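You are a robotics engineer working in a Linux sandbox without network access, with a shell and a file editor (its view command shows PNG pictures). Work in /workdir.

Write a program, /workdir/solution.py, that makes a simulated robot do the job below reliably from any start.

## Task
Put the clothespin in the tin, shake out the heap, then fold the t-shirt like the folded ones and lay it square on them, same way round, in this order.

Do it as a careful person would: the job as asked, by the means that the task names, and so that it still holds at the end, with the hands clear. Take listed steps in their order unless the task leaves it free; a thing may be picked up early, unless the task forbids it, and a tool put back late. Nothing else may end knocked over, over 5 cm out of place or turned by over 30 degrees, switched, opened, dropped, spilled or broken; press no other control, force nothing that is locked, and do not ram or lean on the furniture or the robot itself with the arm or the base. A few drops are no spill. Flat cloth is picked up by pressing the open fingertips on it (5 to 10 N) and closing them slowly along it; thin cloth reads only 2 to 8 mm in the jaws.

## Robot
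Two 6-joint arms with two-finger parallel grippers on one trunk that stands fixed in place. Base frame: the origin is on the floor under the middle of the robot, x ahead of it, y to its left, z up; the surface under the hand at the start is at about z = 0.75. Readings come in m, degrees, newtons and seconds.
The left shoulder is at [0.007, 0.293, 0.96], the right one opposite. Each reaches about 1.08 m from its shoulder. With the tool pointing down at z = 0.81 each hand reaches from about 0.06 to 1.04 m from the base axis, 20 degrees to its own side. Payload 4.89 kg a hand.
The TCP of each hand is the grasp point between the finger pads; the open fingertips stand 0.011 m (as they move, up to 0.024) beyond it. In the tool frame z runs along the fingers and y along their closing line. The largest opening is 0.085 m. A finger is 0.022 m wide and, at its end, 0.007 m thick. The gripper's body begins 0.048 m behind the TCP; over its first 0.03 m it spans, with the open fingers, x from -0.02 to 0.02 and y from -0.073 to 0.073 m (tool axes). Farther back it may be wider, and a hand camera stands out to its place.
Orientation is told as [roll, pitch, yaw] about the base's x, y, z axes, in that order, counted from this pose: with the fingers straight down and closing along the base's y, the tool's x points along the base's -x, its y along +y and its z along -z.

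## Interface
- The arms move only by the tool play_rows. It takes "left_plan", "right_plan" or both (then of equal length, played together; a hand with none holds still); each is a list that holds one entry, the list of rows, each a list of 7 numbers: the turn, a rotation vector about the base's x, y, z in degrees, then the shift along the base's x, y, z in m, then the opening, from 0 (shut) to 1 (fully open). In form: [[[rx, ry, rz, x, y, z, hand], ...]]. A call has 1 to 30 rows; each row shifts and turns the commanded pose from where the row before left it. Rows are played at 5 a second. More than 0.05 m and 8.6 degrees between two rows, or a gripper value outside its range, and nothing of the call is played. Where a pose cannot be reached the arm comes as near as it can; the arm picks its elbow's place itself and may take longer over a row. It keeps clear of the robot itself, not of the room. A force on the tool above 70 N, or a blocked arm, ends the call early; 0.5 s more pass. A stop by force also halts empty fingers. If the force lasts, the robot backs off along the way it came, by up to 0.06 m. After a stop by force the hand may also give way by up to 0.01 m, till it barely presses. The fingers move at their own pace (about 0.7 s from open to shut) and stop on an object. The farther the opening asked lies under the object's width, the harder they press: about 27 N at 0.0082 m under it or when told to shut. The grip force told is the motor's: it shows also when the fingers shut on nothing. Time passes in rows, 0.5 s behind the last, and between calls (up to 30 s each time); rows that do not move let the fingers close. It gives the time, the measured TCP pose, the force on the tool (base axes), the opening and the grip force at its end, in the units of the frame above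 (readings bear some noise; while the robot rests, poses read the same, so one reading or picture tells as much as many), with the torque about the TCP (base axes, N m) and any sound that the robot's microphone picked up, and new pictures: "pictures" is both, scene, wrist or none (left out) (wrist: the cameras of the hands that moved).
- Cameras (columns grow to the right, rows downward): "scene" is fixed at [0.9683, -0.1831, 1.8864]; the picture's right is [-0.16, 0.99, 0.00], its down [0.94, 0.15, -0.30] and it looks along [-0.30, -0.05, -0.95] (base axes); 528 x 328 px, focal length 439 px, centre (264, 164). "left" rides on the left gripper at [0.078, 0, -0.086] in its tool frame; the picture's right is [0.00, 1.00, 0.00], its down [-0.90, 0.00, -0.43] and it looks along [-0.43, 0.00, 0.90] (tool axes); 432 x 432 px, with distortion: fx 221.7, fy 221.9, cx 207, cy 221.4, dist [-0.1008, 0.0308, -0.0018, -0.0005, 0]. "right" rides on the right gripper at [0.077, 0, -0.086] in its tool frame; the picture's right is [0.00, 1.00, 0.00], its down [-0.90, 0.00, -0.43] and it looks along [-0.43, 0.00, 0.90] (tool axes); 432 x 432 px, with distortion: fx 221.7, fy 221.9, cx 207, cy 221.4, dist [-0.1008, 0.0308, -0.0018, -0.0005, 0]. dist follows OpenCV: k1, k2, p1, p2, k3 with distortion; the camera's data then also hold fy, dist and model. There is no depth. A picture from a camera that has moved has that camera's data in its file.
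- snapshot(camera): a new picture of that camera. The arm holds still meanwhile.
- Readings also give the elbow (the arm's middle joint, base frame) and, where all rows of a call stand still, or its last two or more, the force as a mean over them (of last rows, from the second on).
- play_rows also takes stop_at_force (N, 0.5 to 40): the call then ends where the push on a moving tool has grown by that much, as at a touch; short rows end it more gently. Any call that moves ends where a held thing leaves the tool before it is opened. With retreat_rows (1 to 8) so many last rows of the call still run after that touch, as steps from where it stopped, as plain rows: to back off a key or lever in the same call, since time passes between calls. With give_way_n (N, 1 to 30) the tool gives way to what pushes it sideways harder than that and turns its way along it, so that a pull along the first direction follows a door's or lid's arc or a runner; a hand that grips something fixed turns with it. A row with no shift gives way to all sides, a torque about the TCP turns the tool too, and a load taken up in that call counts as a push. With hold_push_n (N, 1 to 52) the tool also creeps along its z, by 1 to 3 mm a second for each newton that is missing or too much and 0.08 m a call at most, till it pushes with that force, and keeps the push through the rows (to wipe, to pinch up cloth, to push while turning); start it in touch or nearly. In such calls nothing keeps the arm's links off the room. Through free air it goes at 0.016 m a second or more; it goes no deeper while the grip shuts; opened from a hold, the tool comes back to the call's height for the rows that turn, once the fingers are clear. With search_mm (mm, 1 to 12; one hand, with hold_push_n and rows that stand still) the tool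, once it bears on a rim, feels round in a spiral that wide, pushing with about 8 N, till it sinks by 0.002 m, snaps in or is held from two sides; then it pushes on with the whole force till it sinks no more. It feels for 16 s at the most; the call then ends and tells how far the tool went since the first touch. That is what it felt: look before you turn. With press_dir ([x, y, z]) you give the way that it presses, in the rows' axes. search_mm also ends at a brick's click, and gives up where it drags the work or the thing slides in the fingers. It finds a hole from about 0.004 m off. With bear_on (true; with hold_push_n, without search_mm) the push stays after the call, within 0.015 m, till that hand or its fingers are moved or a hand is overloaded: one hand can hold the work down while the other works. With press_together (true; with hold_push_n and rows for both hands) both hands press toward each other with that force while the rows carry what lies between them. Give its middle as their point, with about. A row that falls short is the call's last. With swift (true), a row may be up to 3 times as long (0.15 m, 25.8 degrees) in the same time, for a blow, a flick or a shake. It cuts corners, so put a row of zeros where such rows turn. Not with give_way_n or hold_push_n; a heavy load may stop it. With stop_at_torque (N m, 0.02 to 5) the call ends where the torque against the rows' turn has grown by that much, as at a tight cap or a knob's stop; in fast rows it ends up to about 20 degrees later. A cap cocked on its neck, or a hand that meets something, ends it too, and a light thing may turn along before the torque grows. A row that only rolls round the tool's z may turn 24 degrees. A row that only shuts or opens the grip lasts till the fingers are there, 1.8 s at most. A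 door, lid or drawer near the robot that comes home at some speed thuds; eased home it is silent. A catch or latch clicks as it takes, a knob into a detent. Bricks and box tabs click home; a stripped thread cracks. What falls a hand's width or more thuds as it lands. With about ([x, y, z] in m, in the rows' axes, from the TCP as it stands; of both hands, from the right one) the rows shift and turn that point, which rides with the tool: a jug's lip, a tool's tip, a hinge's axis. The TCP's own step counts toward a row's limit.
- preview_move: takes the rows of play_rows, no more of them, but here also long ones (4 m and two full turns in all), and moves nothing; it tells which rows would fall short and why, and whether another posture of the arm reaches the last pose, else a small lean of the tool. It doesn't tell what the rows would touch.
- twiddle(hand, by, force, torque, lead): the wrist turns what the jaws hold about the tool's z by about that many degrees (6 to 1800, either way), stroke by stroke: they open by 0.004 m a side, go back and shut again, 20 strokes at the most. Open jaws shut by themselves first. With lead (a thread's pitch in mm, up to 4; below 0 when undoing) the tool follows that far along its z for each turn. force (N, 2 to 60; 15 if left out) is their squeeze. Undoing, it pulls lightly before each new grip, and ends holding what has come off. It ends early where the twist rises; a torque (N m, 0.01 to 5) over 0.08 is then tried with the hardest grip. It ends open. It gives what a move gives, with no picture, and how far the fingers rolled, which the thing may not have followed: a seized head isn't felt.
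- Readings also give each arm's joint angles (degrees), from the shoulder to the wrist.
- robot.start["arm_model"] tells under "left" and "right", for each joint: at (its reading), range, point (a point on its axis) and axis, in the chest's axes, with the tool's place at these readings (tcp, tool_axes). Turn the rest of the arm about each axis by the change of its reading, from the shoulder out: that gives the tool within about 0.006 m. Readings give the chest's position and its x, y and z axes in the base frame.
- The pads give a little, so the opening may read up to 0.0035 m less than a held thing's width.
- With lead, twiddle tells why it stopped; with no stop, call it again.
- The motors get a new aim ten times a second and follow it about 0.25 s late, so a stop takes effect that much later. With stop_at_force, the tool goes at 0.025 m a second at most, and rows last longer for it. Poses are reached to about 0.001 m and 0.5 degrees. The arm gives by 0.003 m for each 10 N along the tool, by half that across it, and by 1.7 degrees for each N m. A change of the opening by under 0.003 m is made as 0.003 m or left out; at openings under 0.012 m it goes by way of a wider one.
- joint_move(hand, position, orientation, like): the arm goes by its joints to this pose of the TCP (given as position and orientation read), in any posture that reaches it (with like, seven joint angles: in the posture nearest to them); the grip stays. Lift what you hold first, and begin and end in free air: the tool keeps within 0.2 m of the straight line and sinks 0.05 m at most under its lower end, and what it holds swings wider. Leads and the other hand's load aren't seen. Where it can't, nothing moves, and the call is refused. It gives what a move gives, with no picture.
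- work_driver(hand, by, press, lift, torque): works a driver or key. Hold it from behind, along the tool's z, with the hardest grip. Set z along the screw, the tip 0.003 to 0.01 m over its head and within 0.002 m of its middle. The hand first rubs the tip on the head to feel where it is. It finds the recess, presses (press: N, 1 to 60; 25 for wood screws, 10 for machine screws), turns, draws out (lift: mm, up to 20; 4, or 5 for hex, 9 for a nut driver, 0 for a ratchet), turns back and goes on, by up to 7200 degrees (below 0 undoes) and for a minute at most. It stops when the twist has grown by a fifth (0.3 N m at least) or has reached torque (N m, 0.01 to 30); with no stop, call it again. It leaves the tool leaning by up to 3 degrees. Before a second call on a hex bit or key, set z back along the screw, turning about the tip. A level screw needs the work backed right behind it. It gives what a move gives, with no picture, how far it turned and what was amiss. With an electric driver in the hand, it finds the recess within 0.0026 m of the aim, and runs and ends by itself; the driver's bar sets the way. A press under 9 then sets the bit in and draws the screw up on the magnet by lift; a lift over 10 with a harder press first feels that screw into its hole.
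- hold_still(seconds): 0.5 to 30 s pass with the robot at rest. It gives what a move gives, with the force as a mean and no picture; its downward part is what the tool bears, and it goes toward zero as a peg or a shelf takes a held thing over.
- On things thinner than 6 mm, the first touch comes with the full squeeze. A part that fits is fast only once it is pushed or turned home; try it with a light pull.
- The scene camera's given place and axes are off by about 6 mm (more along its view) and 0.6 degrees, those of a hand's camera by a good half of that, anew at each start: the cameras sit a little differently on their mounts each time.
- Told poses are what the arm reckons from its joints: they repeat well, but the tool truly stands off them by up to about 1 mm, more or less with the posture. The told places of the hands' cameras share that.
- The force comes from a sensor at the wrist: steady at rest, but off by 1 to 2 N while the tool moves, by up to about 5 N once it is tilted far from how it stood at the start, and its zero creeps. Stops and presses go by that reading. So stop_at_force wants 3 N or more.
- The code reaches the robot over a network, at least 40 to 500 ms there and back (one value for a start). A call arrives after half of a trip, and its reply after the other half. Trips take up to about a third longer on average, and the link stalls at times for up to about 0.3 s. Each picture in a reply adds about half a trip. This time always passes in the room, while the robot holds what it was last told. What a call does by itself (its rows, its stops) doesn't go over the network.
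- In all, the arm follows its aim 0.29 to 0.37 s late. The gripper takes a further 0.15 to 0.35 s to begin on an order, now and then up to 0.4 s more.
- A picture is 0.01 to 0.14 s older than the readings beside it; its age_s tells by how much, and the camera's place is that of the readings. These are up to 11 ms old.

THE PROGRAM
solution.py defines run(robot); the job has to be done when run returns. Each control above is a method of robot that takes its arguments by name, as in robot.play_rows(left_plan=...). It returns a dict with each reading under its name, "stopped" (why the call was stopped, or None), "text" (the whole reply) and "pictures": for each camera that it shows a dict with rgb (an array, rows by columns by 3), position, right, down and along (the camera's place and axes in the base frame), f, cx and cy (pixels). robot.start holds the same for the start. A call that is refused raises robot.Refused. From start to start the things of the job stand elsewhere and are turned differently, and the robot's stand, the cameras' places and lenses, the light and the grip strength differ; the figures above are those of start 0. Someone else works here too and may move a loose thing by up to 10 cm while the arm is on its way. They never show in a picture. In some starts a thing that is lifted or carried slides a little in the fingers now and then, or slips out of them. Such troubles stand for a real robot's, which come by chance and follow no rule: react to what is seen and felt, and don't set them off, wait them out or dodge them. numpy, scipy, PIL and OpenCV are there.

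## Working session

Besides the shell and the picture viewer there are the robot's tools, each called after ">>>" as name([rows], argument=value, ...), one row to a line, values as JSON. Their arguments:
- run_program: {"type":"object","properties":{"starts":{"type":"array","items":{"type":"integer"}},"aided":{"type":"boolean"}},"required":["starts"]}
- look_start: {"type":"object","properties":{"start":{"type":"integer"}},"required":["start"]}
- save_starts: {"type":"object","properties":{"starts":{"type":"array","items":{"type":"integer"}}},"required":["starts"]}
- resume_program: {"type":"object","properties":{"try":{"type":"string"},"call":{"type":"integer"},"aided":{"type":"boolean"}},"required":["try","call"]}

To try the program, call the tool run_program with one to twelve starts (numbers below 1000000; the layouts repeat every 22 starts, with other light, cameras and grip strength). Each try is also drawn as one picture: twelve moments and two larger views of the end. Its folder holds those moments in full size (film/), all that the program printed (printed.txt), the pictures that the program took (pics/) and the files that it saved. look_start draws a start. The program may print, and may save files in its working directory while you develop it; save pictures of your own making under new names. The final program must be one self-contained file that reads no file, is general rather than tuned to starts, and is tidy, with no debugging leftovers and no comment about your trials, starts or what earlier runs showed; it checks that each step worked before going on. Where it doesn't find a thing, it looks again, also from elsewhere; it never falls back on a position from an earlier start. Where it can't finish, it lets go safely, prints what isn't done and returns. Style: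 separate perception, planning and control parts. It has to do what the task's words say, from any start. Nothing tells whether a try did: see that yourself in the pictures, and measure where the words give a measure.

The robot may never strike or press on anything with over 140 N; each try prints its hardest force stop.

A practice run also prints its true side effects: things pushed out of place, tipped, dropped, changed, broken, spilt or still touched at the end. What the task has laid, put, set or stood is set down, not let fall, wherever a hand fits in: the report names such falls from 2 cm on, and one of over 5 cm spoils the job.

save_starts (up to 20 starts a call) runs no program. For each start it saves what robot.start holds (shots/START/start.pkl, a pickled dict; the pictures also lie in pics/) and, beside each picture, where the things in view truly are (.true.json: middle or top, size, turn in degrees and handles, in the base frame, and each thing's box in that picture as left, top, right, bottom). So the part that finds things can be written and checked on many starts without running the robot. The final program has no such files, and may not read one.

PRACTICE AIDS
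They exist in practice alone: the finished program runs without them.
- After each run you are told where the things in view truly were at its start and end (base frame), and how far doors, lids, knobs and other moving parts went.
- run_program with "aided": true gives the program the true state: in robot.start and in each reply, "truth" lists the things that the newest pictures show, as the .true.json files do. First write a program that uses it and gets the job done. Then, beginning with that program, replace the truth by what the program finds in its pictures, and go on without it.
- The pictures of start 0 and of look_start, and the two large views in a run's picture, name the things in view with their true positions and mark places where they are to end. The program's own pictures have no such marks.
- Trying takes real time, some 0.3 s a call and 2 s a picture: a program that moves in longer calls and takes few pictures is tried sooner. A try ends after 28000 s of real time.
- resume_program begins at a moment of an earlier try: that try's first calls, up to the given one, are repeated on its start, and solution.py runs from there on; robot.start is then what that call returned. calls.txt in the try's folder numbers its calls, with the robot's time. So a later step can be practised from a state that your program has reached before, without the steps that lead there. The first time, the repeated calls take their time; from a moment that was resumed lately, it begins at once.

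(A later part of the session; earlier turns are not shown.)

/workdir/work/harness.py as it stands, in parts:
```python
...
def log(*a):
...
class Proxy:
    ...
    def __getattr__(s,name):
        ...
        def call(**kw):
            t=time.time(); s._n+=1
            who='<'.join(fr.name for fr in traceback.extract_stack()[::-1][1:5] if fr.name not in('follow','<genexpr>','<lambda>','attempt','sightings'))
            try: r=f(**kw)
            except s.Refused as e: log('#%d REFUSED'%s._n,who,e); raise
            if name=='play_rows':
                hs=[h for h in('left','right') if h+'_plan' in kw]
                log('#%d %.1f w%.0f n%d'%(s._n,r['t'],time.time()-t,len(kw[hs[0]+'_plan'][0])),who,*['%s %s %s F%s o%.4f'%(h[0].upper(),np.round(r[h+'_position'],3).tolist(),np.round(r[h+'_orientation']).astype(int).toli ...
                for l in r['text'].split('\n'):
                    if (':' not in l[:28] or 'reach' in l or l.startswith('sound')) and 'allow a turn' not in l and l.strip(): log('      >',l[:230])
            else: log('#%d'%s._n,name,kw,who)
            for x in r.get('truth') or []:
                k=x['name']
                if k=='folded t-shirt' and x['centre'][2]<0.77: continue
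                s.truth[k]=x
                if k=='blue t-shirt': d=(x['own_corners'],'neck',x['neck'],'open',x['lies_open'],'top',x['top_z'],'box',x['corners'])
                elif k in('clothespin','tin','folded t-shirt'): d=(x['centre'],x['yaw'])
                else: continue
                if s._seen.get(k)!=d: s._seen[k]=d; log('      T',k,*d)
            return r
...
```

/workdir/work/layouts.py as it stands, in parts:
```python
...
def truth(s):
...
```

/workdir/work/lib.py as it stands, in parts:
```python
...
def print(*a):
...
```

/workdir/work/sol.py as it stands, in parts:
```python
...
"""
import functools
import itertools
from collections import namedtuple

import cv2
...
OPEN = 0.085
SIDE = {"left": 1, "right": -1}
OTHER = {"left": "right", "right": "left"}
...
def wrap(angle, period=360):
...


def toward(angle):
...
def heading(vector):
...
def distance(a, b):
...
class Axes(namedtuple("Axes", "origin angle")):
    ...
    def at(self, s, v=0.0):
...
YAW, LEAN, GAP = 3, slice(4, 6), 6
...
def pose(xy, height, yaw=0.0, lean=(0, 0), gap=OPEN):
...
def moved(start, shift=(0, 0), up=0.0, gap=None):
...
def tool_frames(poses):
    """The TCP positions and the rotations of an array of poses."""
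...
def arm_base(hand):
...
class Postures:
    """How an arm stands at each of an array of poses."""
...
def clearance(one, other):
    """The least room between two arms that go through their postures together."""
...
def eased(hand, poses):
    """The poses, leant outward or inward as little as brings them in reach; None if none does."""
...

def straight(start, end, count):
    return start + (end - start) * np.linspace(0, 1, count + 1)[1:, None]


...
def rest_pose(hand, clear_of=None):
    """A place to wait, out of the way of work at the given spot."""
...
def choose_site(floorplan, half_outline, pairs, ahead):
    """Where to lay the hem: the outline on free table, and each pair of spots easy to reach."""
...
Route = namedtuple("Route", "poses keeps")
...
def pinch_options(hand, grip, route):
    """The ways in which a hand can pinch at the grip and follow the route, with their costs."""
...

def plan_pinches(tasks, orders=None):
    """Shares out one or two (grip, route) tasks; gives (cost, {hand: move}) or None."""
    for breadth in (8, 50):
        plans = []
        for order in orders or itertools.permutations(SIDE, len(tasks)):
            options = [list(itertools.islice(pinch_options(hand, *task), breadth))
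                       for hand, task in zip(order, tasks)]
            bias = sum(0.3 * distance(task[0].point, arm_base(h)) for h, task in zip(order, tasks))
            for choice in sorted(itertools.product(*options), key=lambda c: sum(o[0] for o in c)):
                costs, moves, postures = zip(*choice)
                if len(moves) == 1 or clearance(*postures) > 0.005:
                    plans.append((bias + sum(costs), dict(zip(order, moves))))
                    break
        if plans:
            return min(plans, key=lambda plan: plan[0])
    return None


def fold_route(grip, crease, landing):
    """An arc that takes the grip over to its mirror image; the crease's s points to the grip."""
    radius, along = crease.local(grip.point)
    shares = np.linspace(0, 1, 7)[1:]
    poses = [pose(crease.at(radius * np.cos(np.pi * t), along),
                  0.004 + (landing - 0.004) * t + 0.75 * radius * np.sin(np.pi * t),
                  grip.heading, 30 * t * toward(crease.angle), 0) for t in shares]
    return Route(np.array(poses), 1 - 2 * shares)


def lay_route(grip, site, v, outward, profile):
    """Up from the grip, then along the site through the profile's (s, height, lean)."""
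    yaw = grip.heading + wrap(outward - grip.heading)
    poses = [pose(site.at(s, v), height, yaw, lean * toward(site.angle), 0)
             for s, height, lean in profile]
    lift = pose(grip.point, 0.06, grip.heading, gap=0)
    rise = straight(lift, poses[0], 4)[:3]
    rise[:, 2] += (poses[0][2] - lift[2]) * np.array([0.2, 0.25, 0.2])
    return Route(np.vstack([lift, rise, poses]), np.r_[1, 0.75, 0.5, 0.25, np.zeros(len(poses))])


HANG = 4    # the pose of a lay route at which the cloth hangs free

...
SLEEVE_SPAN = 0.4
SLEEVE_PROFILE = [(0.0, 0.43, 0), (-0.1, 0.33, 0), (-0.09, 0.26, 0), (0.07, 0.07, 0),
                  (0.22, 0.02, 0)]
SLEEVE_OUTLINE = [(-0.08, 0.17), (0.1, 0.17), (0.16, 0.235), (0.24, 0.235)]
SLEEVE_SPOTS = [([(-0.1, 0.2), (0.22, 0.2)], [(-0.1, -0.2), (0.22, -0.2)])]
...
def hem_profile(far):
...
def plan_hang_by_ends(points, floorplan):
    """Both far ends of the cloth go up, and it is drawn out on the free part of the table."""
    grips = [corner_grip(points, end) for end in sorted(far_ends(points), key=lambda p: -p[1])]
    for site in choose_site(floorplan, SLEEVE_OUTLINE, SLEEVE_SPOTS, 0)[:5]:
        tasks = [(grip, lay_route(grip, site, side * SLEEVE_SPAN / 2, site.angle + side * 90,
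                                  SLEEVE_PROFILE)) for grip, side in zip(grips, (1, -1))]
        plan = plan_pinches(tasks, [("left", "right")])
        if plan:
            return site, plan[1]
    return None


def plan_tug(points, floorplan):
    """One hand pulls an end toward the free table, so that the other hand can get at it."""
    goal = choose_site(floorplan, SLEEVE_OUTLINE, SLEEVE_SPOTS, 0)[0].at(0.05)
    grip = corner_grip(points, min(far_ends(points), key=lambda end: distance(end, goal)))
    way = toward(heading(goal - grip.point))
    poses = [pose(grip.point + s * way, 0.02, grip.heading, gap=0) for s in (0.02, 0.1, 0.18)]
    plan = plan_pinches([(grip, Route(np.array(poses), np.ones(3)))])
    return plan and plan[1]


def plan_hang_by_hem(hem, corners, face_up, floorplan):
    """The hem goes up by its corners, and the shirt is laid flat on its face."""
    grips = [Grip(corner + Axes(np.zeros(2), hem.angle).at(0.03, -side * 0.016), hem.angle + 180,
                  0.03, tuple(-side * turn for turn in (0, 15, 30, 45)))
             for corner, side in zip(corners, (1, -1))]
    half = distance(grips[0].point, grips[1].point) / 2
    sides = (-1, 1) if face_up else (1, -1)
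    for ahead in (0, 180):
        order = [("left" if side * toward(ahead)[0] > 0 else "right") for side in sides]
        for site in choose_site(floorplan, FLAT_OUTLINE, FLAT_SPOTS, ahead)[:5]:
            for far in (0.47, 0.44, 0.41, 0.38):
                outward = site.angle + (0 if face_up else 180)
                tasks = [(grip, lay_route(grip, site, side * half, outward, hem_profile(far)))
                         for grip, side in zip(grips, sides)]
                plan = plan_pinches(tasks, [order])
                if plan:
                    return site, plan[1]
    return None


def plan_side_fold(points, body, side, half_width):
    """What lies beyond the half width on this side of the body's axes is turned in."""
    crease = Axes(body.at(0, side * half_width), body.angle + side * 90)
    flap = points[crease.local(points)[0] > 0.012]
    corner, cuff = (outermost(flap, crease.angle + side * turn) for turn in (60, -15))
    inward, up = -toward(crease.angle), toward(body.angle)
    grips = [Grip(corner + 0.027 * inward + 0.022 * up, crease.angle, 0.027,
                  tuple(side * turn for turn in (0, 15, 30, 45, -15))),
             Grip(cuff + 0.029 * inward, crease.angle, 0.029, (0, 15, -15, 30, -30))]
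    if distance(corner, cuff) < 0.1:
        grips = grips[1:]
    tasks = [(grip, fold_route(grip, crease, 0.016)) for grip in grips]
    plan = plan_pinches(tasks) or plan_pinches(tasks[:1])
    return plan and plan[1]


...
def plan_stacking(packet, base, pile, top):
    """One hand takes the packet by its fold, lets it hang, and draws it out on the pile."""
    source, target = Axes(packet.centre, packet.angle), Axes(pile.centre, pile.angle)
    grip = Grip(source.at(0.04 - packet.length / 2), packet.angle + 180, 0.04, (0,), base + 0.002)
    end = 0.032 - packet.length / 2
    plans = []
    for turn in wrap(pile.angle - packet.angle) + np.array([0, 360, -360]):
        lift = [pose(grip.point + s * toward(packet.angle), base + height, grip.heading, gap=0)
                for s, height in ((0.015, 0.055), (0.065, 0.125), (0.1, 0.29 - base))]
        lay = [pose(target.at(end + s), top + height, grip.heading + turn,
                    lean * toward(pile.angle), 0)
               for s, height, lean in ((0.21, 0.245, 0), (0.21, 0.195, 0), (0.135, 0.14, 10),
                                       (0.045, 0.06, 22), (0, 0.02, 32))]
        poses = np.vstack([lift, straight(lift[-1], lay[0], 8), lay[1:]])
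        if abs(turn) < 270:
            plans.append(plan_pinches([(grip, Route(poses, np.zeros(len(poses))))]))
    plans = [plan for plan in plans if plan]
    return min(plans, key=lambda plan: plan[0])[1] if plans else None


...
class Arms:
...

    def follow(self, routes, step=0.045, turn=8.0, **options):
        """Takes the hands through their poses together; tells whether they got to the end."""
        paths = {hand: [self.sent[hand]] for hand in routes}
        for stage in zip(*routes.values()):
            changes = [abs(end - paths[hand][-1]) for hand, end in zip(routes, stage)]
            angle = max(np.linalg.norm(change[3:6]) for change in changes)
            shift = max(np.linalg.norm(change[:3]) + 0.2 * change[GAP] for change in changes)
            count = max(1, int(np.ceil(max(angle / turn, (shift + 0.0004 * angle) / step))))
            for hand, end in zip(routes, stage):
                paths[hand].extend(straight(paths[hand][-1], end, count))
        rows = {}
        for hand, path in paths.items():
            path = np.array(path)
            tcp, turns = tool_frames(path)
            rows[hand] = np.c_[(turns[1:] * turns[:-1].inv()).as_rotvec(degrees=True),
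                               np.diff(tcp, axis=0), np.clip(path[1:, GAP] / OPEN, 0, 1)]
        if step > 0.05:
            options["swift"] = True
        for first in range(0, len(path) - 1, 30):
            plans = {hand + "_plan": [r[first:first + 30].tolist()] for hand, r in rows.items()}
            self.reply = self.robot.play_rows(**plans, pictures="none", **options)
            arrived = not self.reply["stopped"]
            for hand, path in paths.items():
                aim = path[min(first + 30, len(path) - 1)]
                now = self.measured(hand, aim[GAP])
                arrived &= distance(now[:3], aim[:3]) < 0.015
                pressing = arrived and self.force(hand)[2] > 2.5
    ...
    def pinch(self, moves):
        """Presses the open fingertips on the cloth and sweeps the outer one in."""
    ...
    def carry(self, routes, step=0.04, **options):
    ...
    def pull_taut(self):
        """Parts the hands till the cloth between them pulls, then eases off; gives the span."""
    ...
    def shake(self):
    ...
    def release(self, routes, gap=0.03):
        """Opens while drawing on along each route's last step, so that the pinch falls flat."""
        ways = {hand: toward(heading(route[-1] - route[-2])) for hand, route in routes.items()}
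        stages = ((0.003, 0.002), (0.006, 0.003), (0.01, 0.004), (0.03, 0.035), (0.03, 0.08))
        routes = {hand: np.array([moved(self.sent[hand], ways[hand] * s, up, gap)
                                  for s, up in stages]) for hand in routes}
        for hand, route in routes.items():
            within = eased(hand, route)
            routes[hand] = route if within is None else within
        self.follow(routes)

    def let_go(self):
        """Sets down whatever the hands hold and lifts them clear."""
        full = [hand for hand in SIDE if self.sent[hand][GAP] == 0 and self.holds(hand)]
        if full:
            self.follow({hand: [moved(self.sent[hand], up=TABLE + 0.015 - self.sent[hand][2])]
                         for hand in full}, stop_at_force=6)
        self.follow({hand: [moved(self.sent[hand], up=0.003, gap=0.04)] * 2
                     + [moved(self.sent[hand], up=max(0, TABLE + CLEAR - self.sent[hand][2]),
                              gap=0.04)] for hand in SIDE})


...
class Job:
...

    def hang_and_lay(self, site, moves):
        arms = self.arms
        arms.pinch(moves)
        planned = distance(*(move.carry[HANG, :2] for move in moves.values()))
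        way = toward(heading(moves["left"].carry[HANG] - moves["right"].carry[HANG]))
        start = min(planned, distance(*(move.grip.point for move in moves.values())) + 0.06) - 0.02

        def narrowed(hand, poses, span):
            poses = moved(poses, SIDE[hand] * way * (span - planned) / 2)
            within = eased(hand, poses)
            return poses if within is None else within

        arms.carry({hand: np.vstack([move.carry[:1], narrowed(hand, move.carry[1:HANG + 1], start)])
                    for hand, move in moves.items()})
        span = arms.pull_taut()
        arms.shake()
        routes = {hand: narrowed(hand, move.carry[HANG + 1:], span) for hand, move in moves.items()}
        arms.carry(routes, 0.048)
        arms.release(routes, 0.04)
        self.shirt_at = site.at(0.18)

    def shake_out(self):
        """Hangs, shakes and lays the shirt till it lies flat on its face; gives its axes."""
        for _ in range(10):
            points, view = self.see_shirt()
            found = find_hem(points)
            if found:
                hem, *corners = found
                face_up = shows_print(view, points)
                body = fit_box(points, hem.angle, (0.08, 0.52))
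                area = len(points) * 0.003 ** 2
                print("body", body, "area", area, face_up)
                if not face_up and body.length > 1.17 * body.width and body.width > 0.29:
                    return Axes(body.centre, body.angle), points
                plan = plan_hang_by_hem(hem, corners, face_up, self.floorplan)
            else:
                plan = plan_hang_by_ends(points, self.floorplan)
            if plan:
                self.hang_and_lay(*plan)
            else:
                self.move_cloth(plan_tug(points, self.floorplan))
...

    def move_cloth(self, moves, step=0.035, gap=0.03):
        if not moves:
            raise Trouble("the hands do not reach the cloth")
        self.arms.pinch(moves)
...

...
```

```bash
cd /workdir; grep -v '^      T' runs/013_start113/log.txt | cut -c1-220 | head -90
```

```text
Fri Dec 25 16:46:16 2026
#1 3.5 w4 n8 travel<look<look L [0.653, 0.012, 1.208] [-1, 5, 0] F[0.0, 0.4, -0.3] o0.0851 R [0.52, -0.55, 1.06] [0, 0, 0] F[-0.3, 0.5, 0.0] o0.0851 
#2 snapshot {'camera': 'left'} view<look<look
#3 6.5 w4 n4 travel<look<look L [0.52, 0.3, 1.06] [0, 0, 0] F[-0.5, 0.7, -0.2] o0.0851 R [0.634, -0.339, 0.986] [0, 7, 0] F[-0.5, 0.5, 0.2] o0.0851 
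#4 snapshot {'camera': 'right'} view<look<look<locate
#5 9.0 w2 n4 travel<look<look L [0.654, 0.01, 1.207] [-1, 5, 0] F[0.3, 0.4, -1.2] o0.0851 R [0.52, -0.55, 1.06] [0, 0, 0] F[0.2, 0.3, 0.0] o0.0851 
#6 snapshot {'camera': 'left'} view<look<look
#7 11.4 w2 n4 travel<look<look L [0.519, 0.301, 1.06] [0, 0, 0] F[0.5, -0.2, 0.2] o0.0851 R [0.667, -0.448, 1.205] [0, 7, 0] F[0.1, -0.2, 0.3] o0.0851 
#8 snapshot {'camera': 'right'} view<look<look
#9 14.1 w2 n3 travel<look<look L [0.667, 0.449, 1.205] [0, 7, 0] F[0.5, 0.4, -0.3] o0.0851 R [0.519, -0.3, 1.06] [0, 0, 0] F[-0.5, 0.0, 0.0] o0.0851 
#10 snapshot {'camera': 'left'} view<look<look
#11 16.8 w2 n3 travel<look<look L [0.521, 0.3, 1.059] [0, 0, 0] F[0.3, 0.6, 0.0] o0.0851 R [0.468, -0.3, 1.205] [0, 7, 0] F[-0.4, 0.4, -0.1] o0.0851 
#12 snapshot {'camera': 'right'} view<look<look
#13 19.8 w3 n4 travel<look<look L [0.52, 0.516, 1.061] [0, 0, 0] F[-0.1, -0.2, 0.0] o0.0851 R [0.413, -0.033, 0.985] [0, 7, 0] F[-0.3, -0.1, -0.1] o0.0851 
#14 snapshot {'camera': 'right'} view<look<look<locate
#15 21.7 w1 n3 travel<put_peg_in_tin L [0.519, 0.521, 1.061] [0, 0, 0] F[-0.5, 0.4, -0.2] o0.0851 R [0.343, -0.029, 0.853] [0, 0, 6] F[-0.4, 0.2, 0.3] o0.0851 
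#16 snapshot {'camera': 'right'} view<put_peg_in_tin<run
#17 24.7 w3 n2 put_peg_in_tin<run R [0.343, -0.028, 0.799] [0, 0, 5] F[-0.4, 0.3, 0.2] o0.0504 
#18 26.6 w3 n1 put_peg_in_tin<run R [0.342, -0.028, 0.774] [0, 0, 5] F[0.1, 0.0, 0.5] o0.0501 
#19 28.2 w2 n1 put_peg_in_tin<run R [0.343, -0.028, 0.776] [0, 0, 6] F[-0.2, 0.5, 0.0] o0.0168 
#20 31.6 w6 n13 carry<put_peg_in_tin R [0.573, -0.345, 0.833] [0, 0, -79] F[-0.5, 0.4, 0.2] o0.0168 
#21 32.6 w1 n1 put_peg_in_tin<run R [0.573, -0.344, 0.795] [0, 0, -79] F[-0.6, 0.1, 0.1] o0.0168 
#22 34.3 w2 n1 put_peg_in_tin<run R [0.573, -0.345, 0.782] [0, 0, -79] F[-0.6, 0.1, 0.5] o0.0168 STOP stopped in row 1 (right hand): the force on the tool changed by as much as was asked; the commanded pose now lies on t
      > stopped in row 1 (right hand): the force on the tool changed by as much as was asked; the commanded pose now lies on the row's line, as far along as the tool got
#23 35.7 w2 n1 put_peg_in_tin<run R [0.573, -0.345, 0.782] [0, 0, -79] F[-0.6, 0.1, 0.3] o0.0319 
#24 37.0 w1 n2 put_peg_in_tin<run R [0.573, -0.344, 0.862] [0, 0, -79] F[-0.6, -0.5, -0.2] o0.0319 
#25 38.8 w2 n5 travel<look<look L [0.52, 0.3, 1.06] [0, 0, 0] F[0.6, -0.1, 0.0] o0.0851 R [0.64, -0.344, 0.984] [0, 7, 0] F[-0.5, 0.1, -0.7] o0.0851 
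#26 snapshot {'camera': 'right'} view<look<look<locate
#27 41.0 w1 n3 travel<look<look L [0.52, 0.3, 1.06] [0, 0, 0] F[-0.7, 0.8, -0.3] o0.0851 R [0.421, -0.378, 1.035] [0, 6, 0] F[-0.5, 0.0, 0.5] o0.0851 
#28 snapshot {'camera': 'right'} view<look<look<locate
#29 44.1 w3 n4 travel<look<look L [0.654, 0.011, 1.208] [-2, 5, 0] F[0.6, -0.2, -0.7] o0.0851 R [0.52, -0.549, 1.062] [0, 0, 0] F[-0.3, -0.2, -0.1] o0.0851 
#30 snapshot {'camera': 'left'} view<look<look
#31 47.4 w3 n4 travel<look<look L [0.52, 0.299, 1.059] [0, 0, 0] F[-0.2, -0.1, -1.0] o0.0851 R [0.667, -0.452, 1.205] [0, 7, 0] F[-0.8, 0.2, -0.1] o0.0851 
#32 snapshot {'camera': 'right'} view<look<look
#33 50.0 w2 n3 travel<look<look L [0.667, 0.45, 1.205] [0, 7, 0] F[-0.7, 0.5, -0.5] o0.0851 R [0.52, -0.299, 1.06] [0, 0, 0] F[-0.1, -0.3, 0.1] o0.0851 
#34 snapshot {'camera': 'left'} view<look<look
#35 51.8 w2 n3 travel<look<look L [0.52, 0.301, 1.06] [0, 0, 0] F[0.1, 0.7, 0.0] o0.0851 R [0.467, -0.301, 1.204] [0, 7, 0] F[0.0, 0.4, -0.6] o0.0851 
#36 snapshot {'camera': 'right'} view<look<look
#37 53.9 w2 n4 travel<look<look L [0.467, 0.6, 1.205] [0, 7, 0] F[0.8, 0.4, -0.6] o0.0851 R [0.52, -0.299, 1.061] [0, 1, 0] F[-0.4, -0.1, 0.1] o0.0851 
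#38 snapshot {'camera': 'left'} view<look<look
#39 56.8 w3 n4 travel<look<look L [0.387, 0.327, 1.106] [0, 7, 0] F[-0.1, 0.1, -0.7] o0.0851 R [0.52, -0.3, 1.061] [0, 0, 0] F[-0.3, 0.2, 0.4] o0.0851 
#40 snapshot {'camera': 'left'} view<look<look<locate
#41 59.7 w3 n4 travel<look<look L [0.519, 0.526, 1.061] [0, 0, 0] F[0.2, 0.3, -0.2] o0.0851 R [0.483, -0.023, 1.256] [0, 7, 0] F[-0.6, 0.0, -0.1] o0.0851 
#42 snapshot {'camera': 'right'} view<look<look<survey
#43 62.6 w3 n4 travel<look<look L [0.387, 0.338, 1.174] [0, 7, 0] F[-0.4, 0.7, -1.1] o0.0851 R [0.52, -0.298, 1.06] [0, 0, 0] F[-0.5, 0.3, 0.3] o0.0851 
#44 snapshot {'camera': 'left'} view<look<look<locate
#45 67.0 w4 n9 travel<pinch<hang_and_lay L [0.397, 0.413, 0.852] [0, 0, -58] F[0.0, 0.4, -0.4] o0.0524 R [0.247, 0.245, 0.872] [0, 10, -54] F[-0.1, 0.4, 0.3] o0.0521 
      > right hand out of reach, approached as far as the arm can: row 9 (row 9: the arm would meet the other arm; short by 0.018 m and 0.0 degrees)
#46 69.9 w5 n9 travel<pinch<hang_and_lay L [0.52, 0.401, 1.061] [0, 0, 0] F[-0.2, 0.2, -0.2] o0.0851 R [0.52, -0.4, 1.061] [0, 0, 0] F[-0.2, 0.4, 0.1] o0.0848 
#47 73.4 w5 n9 travel<pinch<hang_and_lay L [0.397, 0.413, 0.852] [0, 0, -59] F[-0.2, 0.0, -0.1] o0.0524 R [0.248, 0.246, 0.862] [0, 10, -54] F[-0.4, -0.1, 0.6] o0.0515 
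      > right hand out of reach, approached as far as the arm can: row 9 (row 9: the arm would meet the other arm; short by 0.01 m and 0.0 degrees)
#48 snapshot {'camera': 'left'} view<pinch<hang_and_lay
#49 snapshot {'camera': 'right'} view<pinch<hang_and_lay
#50 75.2 w1 n4 pinch<hang_and_lay<shake_out L [0.397, 0.413, 0.823] [0, 0, -59] F[-0.8, -0.1, -0.1] o0.0524 R [0.247, 0.246, 0.858] [0, 10, -54] F[0.1, -0.2, 0.5] o0.0521 
      > left hand out of reach, approached as far as the arm can: row 1 (row 1: the arm would meet the other arm; short by 0.004 m and 0.0 degrees)
      > right hand out of reach, approached as far as the arm can: row 1 (row 1: the arm would meet the other arm; short by 0.032 m and 0.0 degrees)
#51 76.8 w2 n5 pinch<hang_and_lay<shake_out L [0.396, 0.413, 0.816] [0, 0, -59] F[0.2, -0.1, -0.6] o0.0465 R [0.248, 0.247, 0.85] [0, 10, -54] F[-0.3, 0.1, 0.1] o0.0468 
      > left hand out of reach, approached as far as the arm can: row 1 (row 1: the arm would meet the other arm; short by 0.01 m and 0.0 degrees)
      > right hand out of reach, approached as far as the arm can: row 1 (row 1: the arm would meet the other arm; short by 0.02 m and 0.0 degrees)
#52 78.9 w5 n20 carry<hang_and_lay<shake_out L [0.375, 0.303, 0.946] [0, 0, -49] F[-0.4, 1.0, -0.2] o0.0000 R [0.291, 0.241, 0.973] [2, 7, -43] F[-0.4, 0.0, 0.3] o0.0000 
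      > left hand out of reach, approached as far as the arm can: row 6 (row 6: the arm would meet the other arm; short by 0.035 m and 2.0 degrees)
Traceback (most recent call last):
  File "/workdir/work/harness.py", line 37, in launch
    try: fn(p)
         ~~^^^
  File "/workdir/work/sol.py", line 1050, in run
    job.stack(job.fold())
              ~~~~~~~~^^
  File "/workdir/work/sol.py", line 1018, in fold
    body, points = self.shake_out()
                   ~~~~~~~~~~~~~~^^
  File "/workdir/work/sol.py", line 1004, in shake_out
    self.hang_and_lay(*plan)
    ~~~~~~~~~~~~~~~~~^^^^^^^
  File "/workdir/work/sol.py", line 978, in hang_and_lay
    arms.carry({hand: np.vstack([move.carry[:1], narrowed(hand, move.carry[1:HANG + 1], start)])
    ~~~~~~~~~~^^^^^^^^^^^^^^^^^^^^^^^^^^^^^^^^^^^^^^^^^^^^^^^^^^^^^^^^^^^^^^^^^^^^^^^^^^^^^^^^^^
  File "/workdir/work/sol.py", line 836, in carry
    raise Trouble("the cloth slipped or the hands were held up")
sol.Trouble: the cloth slipped or the hands were held up

END Fri Dec 25 16:48:03 2026 wall 107
```

```bash
cd /workdir/work; cat plantest.py; cat > t8.py <<'E'
import sol, numpy as np
from sol import *
def show(L,R):
    A=Postures('left',np.array([L])); B=Postures('right',np.array([R]))
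    (a,ra),(b,rb)=A.balls,B.balls
    d=(distance(a[:,:,None],b[:,None])-ra[:,None]-rb)[0]
    names=[i for i,(_,_,_,n) in enumerate(A.limbs) for _ in range(n)]
    seen=set()
    for k in np.argsort(d.ravel())[:60]:
        i,j=np.unravel_index(k,d.shape)
        if (names[i],names[j]) in seen: continue
        seen.add((names[i],names[j])); print(names[i],names[j],round(d[i,j],3),a[0,i].round(3),b[0,j].round(3))
        if len(seen)>3: break
    print()
for z in (0.1,0.085,0.06,0.0):
  show(pose((0.397,0.413),0.083 if z>0.08 else z,-58,gap=0.052), pose((0.245,0.248),z,-54,(-10*np.cos(np.radians(-54)),-10*np.sin(np.radians(-54))),0.052))
E
python3 t8.py; grep -n "joint\|elbow" ../runs/013_start113/calls.txt | head -3; tail -8 ../runs/013_start113/calls.txt | cut -c1-300
```

```text
import sys; sys.path.insert(0,'/workdir/work')
import sol, pickle, numpy as np, time, cv2
from layouts import *
from clutter import things
from sol import *
np.set_printoptions(suppress=True,precision=2,linewidth=200)
def poly_points(P):
    lo=P.min(0)-0.01; n=((P.max(0)+0.01-lo)/0.003).astype(int)
    m=cv2.fillPoly(np.zeros(n,np.uint8),[np.round((P-lo)/0.003)[:,::-1].astype(np.int32)],1)
    return np.argwhere(m)*0.003+lo
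fixed={}
for s in range(22):
    e=np.array(edges(truth(s)))
    for (n,_),o in things(s).items():
        if n not in('blue t-shirt','folded t-shirt','tin','peg tin','clothespin'): fixed[(n,tuple(np.round((o-e).mean(0),2)))]=o-e
def rect(t):
    a=Axes(np.array(t.get('centre',t.get('top'))[:2]),t['yaw']); l,w=t['size'][0]/2+0.003,t['size'][1]/2+0.003
    return np.array([a.at(l,w),a.at(l,-w),a.at(-l,-w),a.at(-l,w)])
def floorplan(s):
    th=truth(s); e=np.array(edges(th)); f=Floorplan.__new__(Floorplan); c=e+[0.22,-0.5]
    t=np.arange(-0.65,0.65,0.004); xy=np.stack(np.meshgrid(c[0]+t,c[1]+t,indexing='ij'),-1)
    free=((xy[...,0]>e[0])&(xy[...,1]<e[1])&(xy[...,0]<e[0]+0.6)&(xy[...,1]>e[1]-1.25)).astype(np.uint8)
    th['folded t-shirt'].setdefault('size',[0.189,0.229])
    for o in [o+e for o in fixed.values()]+[rect(th['folded t-shirt']),rect(th['peg tin'])]:
        cv2.fillPoly(free,[np.round((o-xy[0,0])/0.004)[:,::-1].astype(np.int32)],0)
    room=cv2.distanceTransform(free,cv2.DIST_L2,5)*0.004
    f.xy,f.step=xy[::2,::2],0.008; f.crowding=(np.clip(1-room/0.035,0,1)**2)[::2,::2]; return f,th,e
v=View(pickle.load(open('/workdir/shots/8/start.pkl','rb'))['pictures']['left'],0.085); heap8=find_shirt(v,[0.5,0.25],0.3)
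def heap(th):
    def ax(t): A,B=np.array(t['own_corners'])[2:,:2]; return Axes(B,heading(A-B))
    s,w=ax(truth(8)['blue t-shirt']).local(heap8); return ax(th['blue t-shirt']).at(s[:,None],w[:,None])
def shape(site,half,other=None):
    return poly_points(np.array([site.at(s,v) for s,v in half]+[site.at(s,-v) for s,v in (other or half)[::-1]]))
FLAT=[(0,0.16),(0.25,0.16),(0.245,0.185),(0.3,0.222),(0.37,0.16),(0.4,0.06)]; STRIP=[(0,0.091),(0.39,0.091),(0.4,0.06)]
def show(name,m):
    if not m: return name+':FAIL'
    return name+':'+'/'.join('%s%+.0f,l%.0f'%(h[0],wrap(heading(x.touch-x.shut)-x.grip.heading),np.hypot(*x.shut[4:6]))+',e%.0f'%np.hypot(*x.carry[-1,4:6]) for h,x in m.items())
if __name__=='__main__':
  for s in map(int,sys.argv[1:]) if len(sys.argv)>1 else range(22):
    t0=time.time(); f,th,e=floorplan(s); out=[]
    pts=heap(th); p=plan_hang_by_ends(pts,f)
    if not p:
        m=plan_tug(pts,f); out.append(show('tug',m)); site=choose_site(f,SLEEVE_OUTLINE,SLEEVE_SPOTS,0)[0]
    else: site=p[0]; out.append(show('L1',p[1]))
    out.append('%s%+.0f'%(site.origin-e,site.angle))
    hem,*cs=find_hem(shape(site,[(0,0.16),(0.15,0.16),(0.22,0.22),(0.24,0.16)]))
    p=plan_hang_by_hem(hem,cs,False,f)
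    if p: site=p[0]; out.append(show('L2',p[1])+' far%.2f'%site.local(p[1]['left'].carry[5,:2])[0])
    else: out.append('L2:FAIL'); site=choose_site(f,FLAT_OUTLINE,FLAT_SPOTS,0)[0]
    out.append('%s%+.0f'%(site.origin-e,site.angle))
    for side in(1,-1): out.append(show('S%d'%side,plan_side_fold(shape(site,FLAT),site,side,0.091)))
    pts=shape(site,STRIP); out.append(show('X',plan_cross_fold(pts,fit_box(pts,site.angle),0.218)))
    T=th['folded t-shirt']; pile=Box(np.array(T['centre'][:2]),T['yaw']+90,0.213,0.177)
    out.append(show('T',plan_stacking(Box(site.at(0.06),site.angle+180,0.218,0.185),0,pile,0.042)))
    P=th['clothespin'];N=th['peg tin']
    h,a,b=plan_peg(Box(np.array(P['centre'][:2]),P['yaw'],0,0),Box(np.array(N['top'][:2]),N['yaw'],0,0)); out.append('peg:%s,l%.0f'%(h[0],np.hypot(*a[4:6])))
    print(s,*out,'%.0fs'%(time.time()-t0),flush=True)
1 7 0.009 [0.111 0.296 0.96 ] [0.213 0.292 0.976]
2 7 0.014 [0.111 0.296 0.96 ] [0.213 0.292 0.976]
1 6 0.047 [0.111 0.296 0.96 ] [0.254 0.235 0.939]
2 6 0.052 [0.111 0.296 0.96 ] [0.254 0.235 0.939]

1 7 0.008 [0.111 0.296 0.96 ] [0.213 0.292 0.961]
2 7 0.013 [0.111 0.296 0.96 ] [0.213 0.292 0.961]
1 6 0.05 [0.111 0.296 0.96 ] [0.254 0.235 0.924]
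2 6 0.055 [0.111 0.296 0.96 ] [0.254 0.235 0.924]

1 7 0.01 [0.111 0.296 0.96 ] [0.213 0.292 0.936]
2 7 0.015 [0.111 0.296 0.96 ] [0.213 0.292 0.936]
1 6 0.053 [0.111 0.296 0.96 ] [0.259 0.229 0.941]
2 6 0.058 [0.111 0.296 0.96 ] [0.259 0.229 0.941]

1 7 0.037 [0.111 0.296 0.96 ] [0.213 0.292 0.876]
2 7 0.042 [0.111 0.296 0.96 ] [0.213 0.292 0.876]
1 6 0.063 [0.111 0.296 0.96 ] [0.263 0.223 0.924]
2 5 0.066 [0.12 0.3  1.02] [0.272 0.211 1.009]

45 67.0 s play_rows
46 69.9 s play_rows
47 73.4 s play_rows
48 73.6 s snapshot
49 74.0 s snapshot
50 75.2 s play_rows
51 76.8 s play_rows
52 78.9 s play_rows
```

```bash
cd /workdir/work; grep -rh "would fall short\|every row" ../runs/*/log.txt ../runs/*/printed.txt 2>/dev/null | cut -c1-420 | sort | uniq | shuf -n 8 --random-source=sol.py
```

```text
{'stopped': None, 'text': 'every row is in reach', 'every row is in reach': '', 'pictures': {}}
```

```bash
cd /workdir/work; cp sol.py sol_v1.py; python3 - <<'E'
import re
s=open('sol.py').read()
def rep(a,b,cnt=1):
    global s
    assert s.count(a)>=1,a
    s=s.replace(a,b) if cnt==0 else s.replace(a,b,cnt)
def between(a,b,new):
    global s
    i=s.index(a); j=s.index(b,i); s=s[:i]+new+s[j:]
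rep("import functools\n","import functools\nimport heapq\n")
rep("import itertools\n","import itertools\nimport re\n")
between("def plan_pinches(","def fold_route(",'''def plan_pinches(tasks, orders=None, count=8):
    """Shares out one or two (grip, route) tasks; yields (cost, {hand: move}), the best first."""
    def shared(order):
        bias = sum(0.3 * distance(task[0].point, arm_base(h)) for h, task in zip(order, tasks))
        options = [list(itertools.islice(pinch_options(hand, *task), 50))
                   for hand, task in zip(order, tasks)]
        for choice in sorted(itertools.product(*options), key=lambda c: sum(o[0] for o in c)):
            costs, moves, postures = zip(*choice)
            if len(moves) == 1 or clearance(*postures) > 0.005:
                yield bias + sum(costs), dict(zip(order, moves))

    orders = orders or itertools.permutations(SIDE, len(tasks))
    return itertools.islice(heapq.merge(*map(shared, orders), key=lambda plan: plan[0]), count)


''')
between("def lay_route(","HANG = 4",'''def lay_route(grip, site, v, outward, profile, slack=0.0):
    """Up from the grip, then along the site through the profile's (s, height, lean)."""
    yaw = grip.heading + wrap(outward - grip.heading)
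    poses = [pose(site.at(s, v), height, yaw, lean * toward(site.angle), 0)
             for s, height, lean in profile]
    poses[0][:2] = site.at(profile[0][0], v - np.sign(v) * slack / 2)
    lift = pose(grip.point, 0.06, grip.heading, gap=0)
    rise = straight(lift, poses[0], 4)[:3]
    rise[:, 2] += (poses[0][2] - lift[2]) * np.array([0.2, 0.25, 0.2])
    return Route(np.vstack([lift, rise, poses]), np.r_[1, 0.75, 0.5, 0.25, np.zeros(len(poses))])


''')
between("    for site in choose_site(floorplan, SLEEVE_OUTLINE, SLEEVE_SPOTS, 0)[:5]:","def plan_tug(",'''    slack = max(0.02, SLEEVE_SPAN - 0.04 - distance(grips[0].point, grips[1].point))
    for site in choose_site(floorplan, SLEEVE_OUTLINE, SLEEVE_SPOTS, 0)[:5]:
        tasks = [(grip, lay_route(grip, site, side * SLEEVE_SPAN / 2, site.angle + side * 90,
                                  SLEEVE_PROFILE, slack)) for grip, side in zip(grips, (1, -1))]
        yield from plan_pinches(tasks, [("left", "right")], 5)


''')
rep('''    plan = plan_pinches([(grip, Route(np.array(poses), np.ones(3)))])
    return plan and plan[1]
''','''    return plan_pinches([(grip, Route(np.array(poses), np.ones(3)))])
''')
rep('''hem_profile(far)))
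                         for grip, side in zip(grips, sides)]
                plan = plan_pinches(tasks, [order])
                if plan:
                    return site, plan[1]
    return None
''','''hem_profile(far), 0.02))
                         for grip, side in zip(grips, sides)]
                yield from plan_pinches(tasks, [order], 3)
''')
rep('''    plan = plan_pinches(tasks) or plan_pinches(tasks[:1])
    return plan and plan[1]
''','''    yield from plan_pinches(tasks)
    yield from plan_pinches(tasks[:1])
''')
rep('''    plan = plan_pinches(tasks)
    return plan and plan[1]
''','''    return plan_pinches(tasks, count=20)
''')
rep('''    plans = [plan for plan in plans if plan]
    return min(plans, key=lambda plan: plan[0])[1] if plans else None
''','''    return heapq.merge(*plans, key=lambda plan: plan[0])
''')
between("    def follow(self, routes","        if step > 0.05:",'''    def rows(self, routes, step, turn):
        """Each hand's poses from where it was sent, cut into steps, and the rows between them."""
        paths = {hand: [self.sent[hand]] for hand in routes}
        for stage in zip(*routes.values()):
            changes = [abs(end - paths[hand][-1]) for hand, end in zip(routes, stage)]
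            angle = max(np.linalg.norm(change[3:6]) for change in changes)
            shift = max(np.linalg.norm(change[:3]) + 0.2 * change[GAP] for change in changes)
            count = max(1, int(np.ceil(max(angle / turn, (shift + 0.0004 * angle) / step))))
            for hand, end in zip(routes, stage):
                paths[hand].extend(straight(paths[hand][-1], end, count))
        rows = {}
        for hand, path in paths.items():
            path = np.array(path)
            tcp, turns = tool_frames(path)
            rows[hand] = np.c_[(turns[1:] * turns[:-1].inv()).as_rotvec(degrees=True),
                               np.diff(tcp, axis=0), np.clip(path[1:, GAP] / OPEN, 0, 1)]
        return paths, rows

    def first_in_reach(self, plans):
        """The first plan that the robot's own preview finds nothing wrong with, or None."""
        for _, moves in plans:
            routes = {hand: [rest_pose(hand), move.hover, move.touch, move.shut, *move.carry]
                      for hand, move in moves.items()}
            for hand, route in list(routes.items()):
                away = rest_pose(OTHER[hand], route[-1])
                routes.setdefault(OTHER[hand], [rest_pose(OTHER[hand])] + [away] * len(route[1:]))
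            rows = self.rows(routes, 1.0, 150)[1]
            text = self.robot.preview_move(**{hand + "_plan": [r[:30].tolist()]
                                              for hand, r in rows.items()})["text"]
            if "fall short" not in text:
                return moves
        return None

    def follow(self, routes, step=0.045, turn=8.0, **options):
        """Takes the hands through their poses together; tells whether they got to the end."""
        paths, rows = self.rows(routes, step, turn)
''')
rep("        for first in range(0, len(path) - 1, 30):","        for first in range(0, max(map(len, rows.values())), 30):")
between("    def hang_and_lay(","    def shake_out(",'''    def hang_and_lay(self, moves):
        arms = self.arms
        arms.pinch(moves)
        arms.carry({hand: move.carry[:HANG + 1] for hand, move in moves.items()})
        ends = [moves[hand].carry[-1, :2] for hand in SIDE]
        wider = (arms.pull_taut() - distance(*ends)) * toward(heading(ends[0] - ends[1]))
        arms.shake()
        routes = {hand: nudged(hand, moved(move.carry[HANG + 1:], SIDE[hand] * wider / 2))
                  for hand, move in moves.items()}
        arms.carry(routes, 0.048)
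        arms.release(routes, 0.04)
        self.shirt_at = np.mean([route[[1, -1], :2] for route in routes.values()], (0, 1))

''')
rep('''def straight(start''','''def nudged(hand, poses):
    """The poses eased into reach, or as they are if that cannot be done."""
    within = eased(hand, poses)
    return np.array(poses) if within is None else within


def straight(start''')
between("        routes = {hand: np.array([moved(self.sent[hand], ways","    def let_go",'''        self.follow({hand: nudged(hand, [moved(self.sent[hand], ways[hand] * s, up, gap)
                                         for s, up in stages]) for hand in routes})

''')
rep('''                plan = plan_hang_by_hem(hem, corners, face_up, self.floorplan)
            else:
                plan = plan_hang_by_ends(points, self.floorplan)
            if plan:
                self.hang_and_lay(*plan)
''','''                plans = plan_hang_by_hem(hem, corners, face_up, self.floorplan)
            else:
                plans = plan_hang_by_ends(points, self.floorplan)
            moves = self.arms.first_in_reach(plans)
            if moves:
                self.hang_and_lay(moves)
''')
rep('''    def move_cloth(self, moves, step=0.035, gap=0.03):
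''','''    def move_cloth(self, plans, step=0.035, gap=0.03):
        moves = self.arms.first_in_reach(plans)
''')
open('sol.py','w').write(s)
h=open('harness.py').read()
h=h.replace("            else: log('#%d'%s._n,name,kw,who)","            elif name=='preview_move': log('#%d preview w%.1f'%(s._n,time.time()-t),r['text'][:600].replace('\\n',' | '))\n            else: log('#%d'%s._n,name,kw,who)")
open('harness.py','w').write(h)
E
python3 -c "import sol"
```

```text
(no output)
```

>>> run_program(starts=[113,118,121], aided=true)

```text
start 113: the program ran to its end; ended at 172 s after 116 calls; force stops 0; side effects: none; picture: runs/014_start113/film.png
truly, at the start (base frame, m): clothespin middle [0.339, -0.027, 0.758], turned -178.0 degrees; peg tin top [0.568, -0.342, 0.754], turned -79.0 degrees; blue t-shirt middle [0.319, 0.332, 0.782], its own corners (two of the hem, then the upper outer ends) [[0.346, 0.257, 0.751], [0.318, 0.325, 0.751], [0.4, 0.407, 0.751], [0.261, 0.258, 0.751]], the middle of its top edge [0.317, 0.419, 0.755], 21% lying open; sponge middle [0.52, 0.45, 0.766]; pencil middle [0.6, 0.36, 0.754], turned -2.0 degrees; rose stem middle [0.63, 0.305, 0.752], turned 2.0 degrees; paper offcut middle [0.651, 0.433, 0.75], its own corners [[0.631, 0.44, 0.75], [0.647, 0.403, 0.75], [0.65, 0.402, 0.75], [0.67, 0.458, 0.75]], 100% lying open; rose stem middle [0.63, 0.27, 0.752], turned 0.0 degrees; paper square middle [0.72, 0.16, 0.751], its own corners [[0.667, 0.206, 0.75], [0.674, 0.107, 0.751], [0.773, 0.113, 0.75], [0.766, 0.213, 0.751]], 100% lying open; paper offcut middle [0.757, 0.412, 0.75], its own corners [[0.727, 0.401, 0.75], [0.729, 0.398, 0.75], [0.77, 0.396, 0.75], [0.773, 0.439, 0.75]], 100% lying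 open; paper calyx middle [0.86, -0.04, 0.766], its own corners [[0.838, -0.019, 0.75], [0.834, -0.054, 0.75], [0.865, -0.07, 0.75], [0.873, -0.013, 0.75]], 100% lying open; glue dish middle [0.86, 0.045, 0.768], turned -90.0 degrees; wide three-petal cone middle [0.732, -0.304, 0.768], its own corners [[0.697, -0.27, 0.766], [0.704, -0.343, 0.759], [0.723, -0.343, 0.78], [0.758, -0.298, 0.753]], 49% lying open; tin middle [0.568, -0.342, 0.767], turned -79.0 degrees; flattened three-petal cone middle [0.809, -0.214, 0.762], its own corners [[0.801, -0.193, 0.751], [0.774, -0.242, 0.75], [0.86, -0.258, 0.755], [0.805, -0.192, 0.753]], 62% lying open; paper offcut middle [0.808, 0.366, 0.75], its own corners [[0.783, 0.384, 0.75], [0.817, 0.335, 0.75], [0.82, 0.337, 0.75], [0.825, 0.378, 0.75]], 100% lying open
truly, at the end (base frame, m): clothespin middle [0.572, -0.347, 0.762], turned 99.0 degrees; peg tin top [0.568, -0.349, 0.754], turned -81.0 degrees; blue t-shirt middle [0.456, -0.039, 0.758], its own corners (two of the hem, then the upper outer ends) [[0.24, -0.072, 0.777], [0.234, -0.01, 0.772], [0.588, -0.002, 0.763], [0.528, -0.1, 0.766]], the middle of its top edge [0.651, -0.04, 0.752], 50% lying open; sponge middle [0.52, 0.45, 0.766]; pencil middle [0.6, 0.36, 0.754], turned -2.0 degrees; paper offcut middle [0.651, 0.433, 0.75], its own corners [[0.631, 0.44, 0.75], [0.647, 0.403, 0.75], [0.65, 0.402, 0.75], [0.67, 0.458, 0.75]], 100% lying open; rose stem middle [0.63, 0.305, 0.752], turned 2.0 degrees; rose stem middle [0.63, 0.27, 0.752], turned 0.0 degrees; paper offcut middle [0.757, 0.412, 0.75], its own corners [[0.727, 0.401, 0.75], [0.729, 0.398, 0.75], [0.77, 0.396, 0.75], [0.773, 0.439, 0.75]], 100% lying open; paper offcut middle [0.808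, 0.366, 0.75], its own corners [[0.783, 0.384, 0.75], [0.817, 0.335, 0.75], [0.82, 0.337, 0.75], [0.825, 0.378, 0.75]], 100% lying open; hot glue stick middle [0.92, 0.504, 0.878], slid to 0.0 (shut 0.0, open 0.07)
truly, parts that move: glue nozzle turns from 0 (shut) to 120 (open) degrees: 120 at the start, 120 to 120 on the way, 120 at the end; glue gun switch slides from 0 (shut) to 9 (open) mm: 0 at the start, 0 to 0 on the way, 0 at the end; hot glue stick slides from 0 (shut) to 70 (open) mm: 0 at the start, 0 to 0 on the way, 0 at the end; glue gun trigger slides from 0 (shut) to 12 (open) mm: -0 at the start, -0 to -0 on the way, -0 at the end

start 118: the program ran to its end; ended at 202 s after 104 calls; force stops 0; side effects: none; picture: runs/014_start118/film.png
truly, at the start (base frame, m): clothespin middle [0.524, -0.11, 0.758], turned 43.0 degrees; peg tin top [0.754, -0.453, 0.754], turned -90.0 degrees; blue t-shirt middle [0.508, 0.245, 0.782], its own corners (two of the hem, then the upper outer ends) [[0.511, 0.166, 0.751], [0.504, 0.238, 0.751], [0.607, 0.293, 0.751], [0.43, 0.191, 0.751]], the middle of its top edge [0.532, 0.328, 0.755], 21% lying open; tin middle [0.754, -0.453, 0.767], turned -90.0 degrees; folded t-shirt middle [0.552, -0.513, 0.781], turned -83.0 degrees; folded t-shirt middle [0.554, -0.517, 0.76], turned -85.0 degrees; sponge middle [0.72, 0.35, 0.766]; wide three-petal cone middle [0.932, -0.404, 0.768], its own corners [[0.897, -0.37, 0.766], [0.904, -0.443, 0.759], [0.923, -0.443, 0.78], [0.958, -0.398, 0.753]], 49% lying open; pencil middle [0.8, 0.26, 0.754], turned -2.0 degrees; narrow three-petal cone middle [0.929, -0.486, 0.777], its own corners [[0.903, -0.457, 0.752], [0.917, -0.524, 0.752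], [0.954, -0.514, 0.752], [0.959, -0.459, 0.751]], 67% lying open; rose stem middle [0.83, 0.205, 0.752], turned 2.0 degrees; rose stem middle [0.83, 0.17, 0.752], turned 0.0 degrees; paper offcut middle [0.851, 0.333, 0.75], its own corners [[0.831, 0.34, 0.75], [0.847, 0.303, 0.75], [0.85, 0.302, 0.75], [0.87, 0.358, 0.75]], 100% lying open
truly, at the end (base frame, m): clothespin middle [0.756, -0.458, 0.762], turned 90.0 degrees; peg tin top [0.754, -0.453, 0.754], turned -90.0 degrees; blue t-shirt middle [0.57, -0.513, 0.812], its own corners (two of the hem, then the upper outer ends) [[0.653, -0.476, 0.798], [0.622, -0.514, 0.794], [0.689, -0.561, 0.76], [0.582, -0.482, 0.821]], the middle of its top edge [0.655, -0.535, 0.793], 22% lying open; folded t-shirt middle [0.552, -0.513, 0.781], turned -83.0 degrees; folded t-shirt middle [0.554, -0.517, 0.76], turned -85.0 degrees; sponge middle [0.72, 0.35, 0.766]; tin middle [0.754, -0.453, 0.767], turned -90.0 degrees; pencil middle [0.8, 0.26, 0.754], turned -2.0 degrees

start 121: the program ran to its end; ended at 143 s after 78 calls; force stops 0; side effects: stem was pushed out of place; stem was pushed out of place; picture: runs/014_start121/film.png
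truly, at the start (base frame, m): clothespin middle [0.766, -0.137, 0.758], turned -111.0 degrees; peg tin top [0.962, -0.431, 0.754], turned -93.0 degrees; blue t-shirt middle [0.713, 0.232, 0.782], its own corners (two of the hem, then the upper outer ends) [[0.738, 0.157, 0.751], [0.711, 0.225, 0.751], [0.796, 0.305, 0.751], [0.653, 0.16, 0.751]], the middle of its top edge [0.714, 0.319, 0.755], 21% lying open; folded t-shirt middle [0.748, -0.482, 0.781], turned -85.0 degrees; folded t-shirt middle [0.75, -0.488, 0.76], turned -88.0 degrees; sponge middle [0.92, 0.35, 0.766]; tin middle [0.962, -0.431, 0.767], turned -93.0 degrees
truly, at the end (base frame, m): clothespin middle [0.963, -0.432, 0.762], turned -93.0 degrees; peg tin top [0.962, -0.431, 0.754], turned -93.0 degrees; blue t-shirt middle [0.842, -0.022, 0.758], its own corners (two of the hem, then the upper outer ends) [[0.624, -0.07, 0.771], [0.621, -0.016, 0.766], [0.932, 0.037, 0.773], [0.916, -0.043, 0.765]], the middle of its top edge [1.039, -0.003, 0.752], 51% lying open; paper square middle [1.074, 0.055, 0.75], its own corners [[1.024, 0.105, 0.75], [1.024, 0.005, 0.751], [1.124, 0.005, 0.75], [1.124, 0.105, 0.751]], 100% lying open; rose stem middle [1.03, 0.173, 0.752], turned 0.0 degrees; rose stem middle [1.031, 0.193, 0.752], turned 2.0 degrees; pencil middle [1.0, 0.26, 0.754], turned -2.0 degrees; sponge middle [0.92, 0.35, 0.766]; paper square middle [1.245, 0.06, 0.75], its own corners [[1.192, 0.106, 0.75], [1.199, 0.006, 0.75], [1.298, 0.013, 0.75], [1.291, 0.113, 0.75]], 100% lying open; glue dish middle [1.26, -0.055, 0.768], turned -90.0 degrees; paper calyx middle [1.26, -0.14, 0.766], its own corners [[1.238, -0.119, 0.75], [1.234, -0.154, 0.75], [1.265, -0.17, 0.75], [1.273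, -0.113, 0.75]], 100% lying open; paper offcut middle [1.156, 0.312, 0.75], its own corners [[1.127, 0.3, 0.75], [1.129, 0.298, 0.75], [1.17, 0.296, 0.75], [1.173, 0.339, 0.75]], 100% lying open
```

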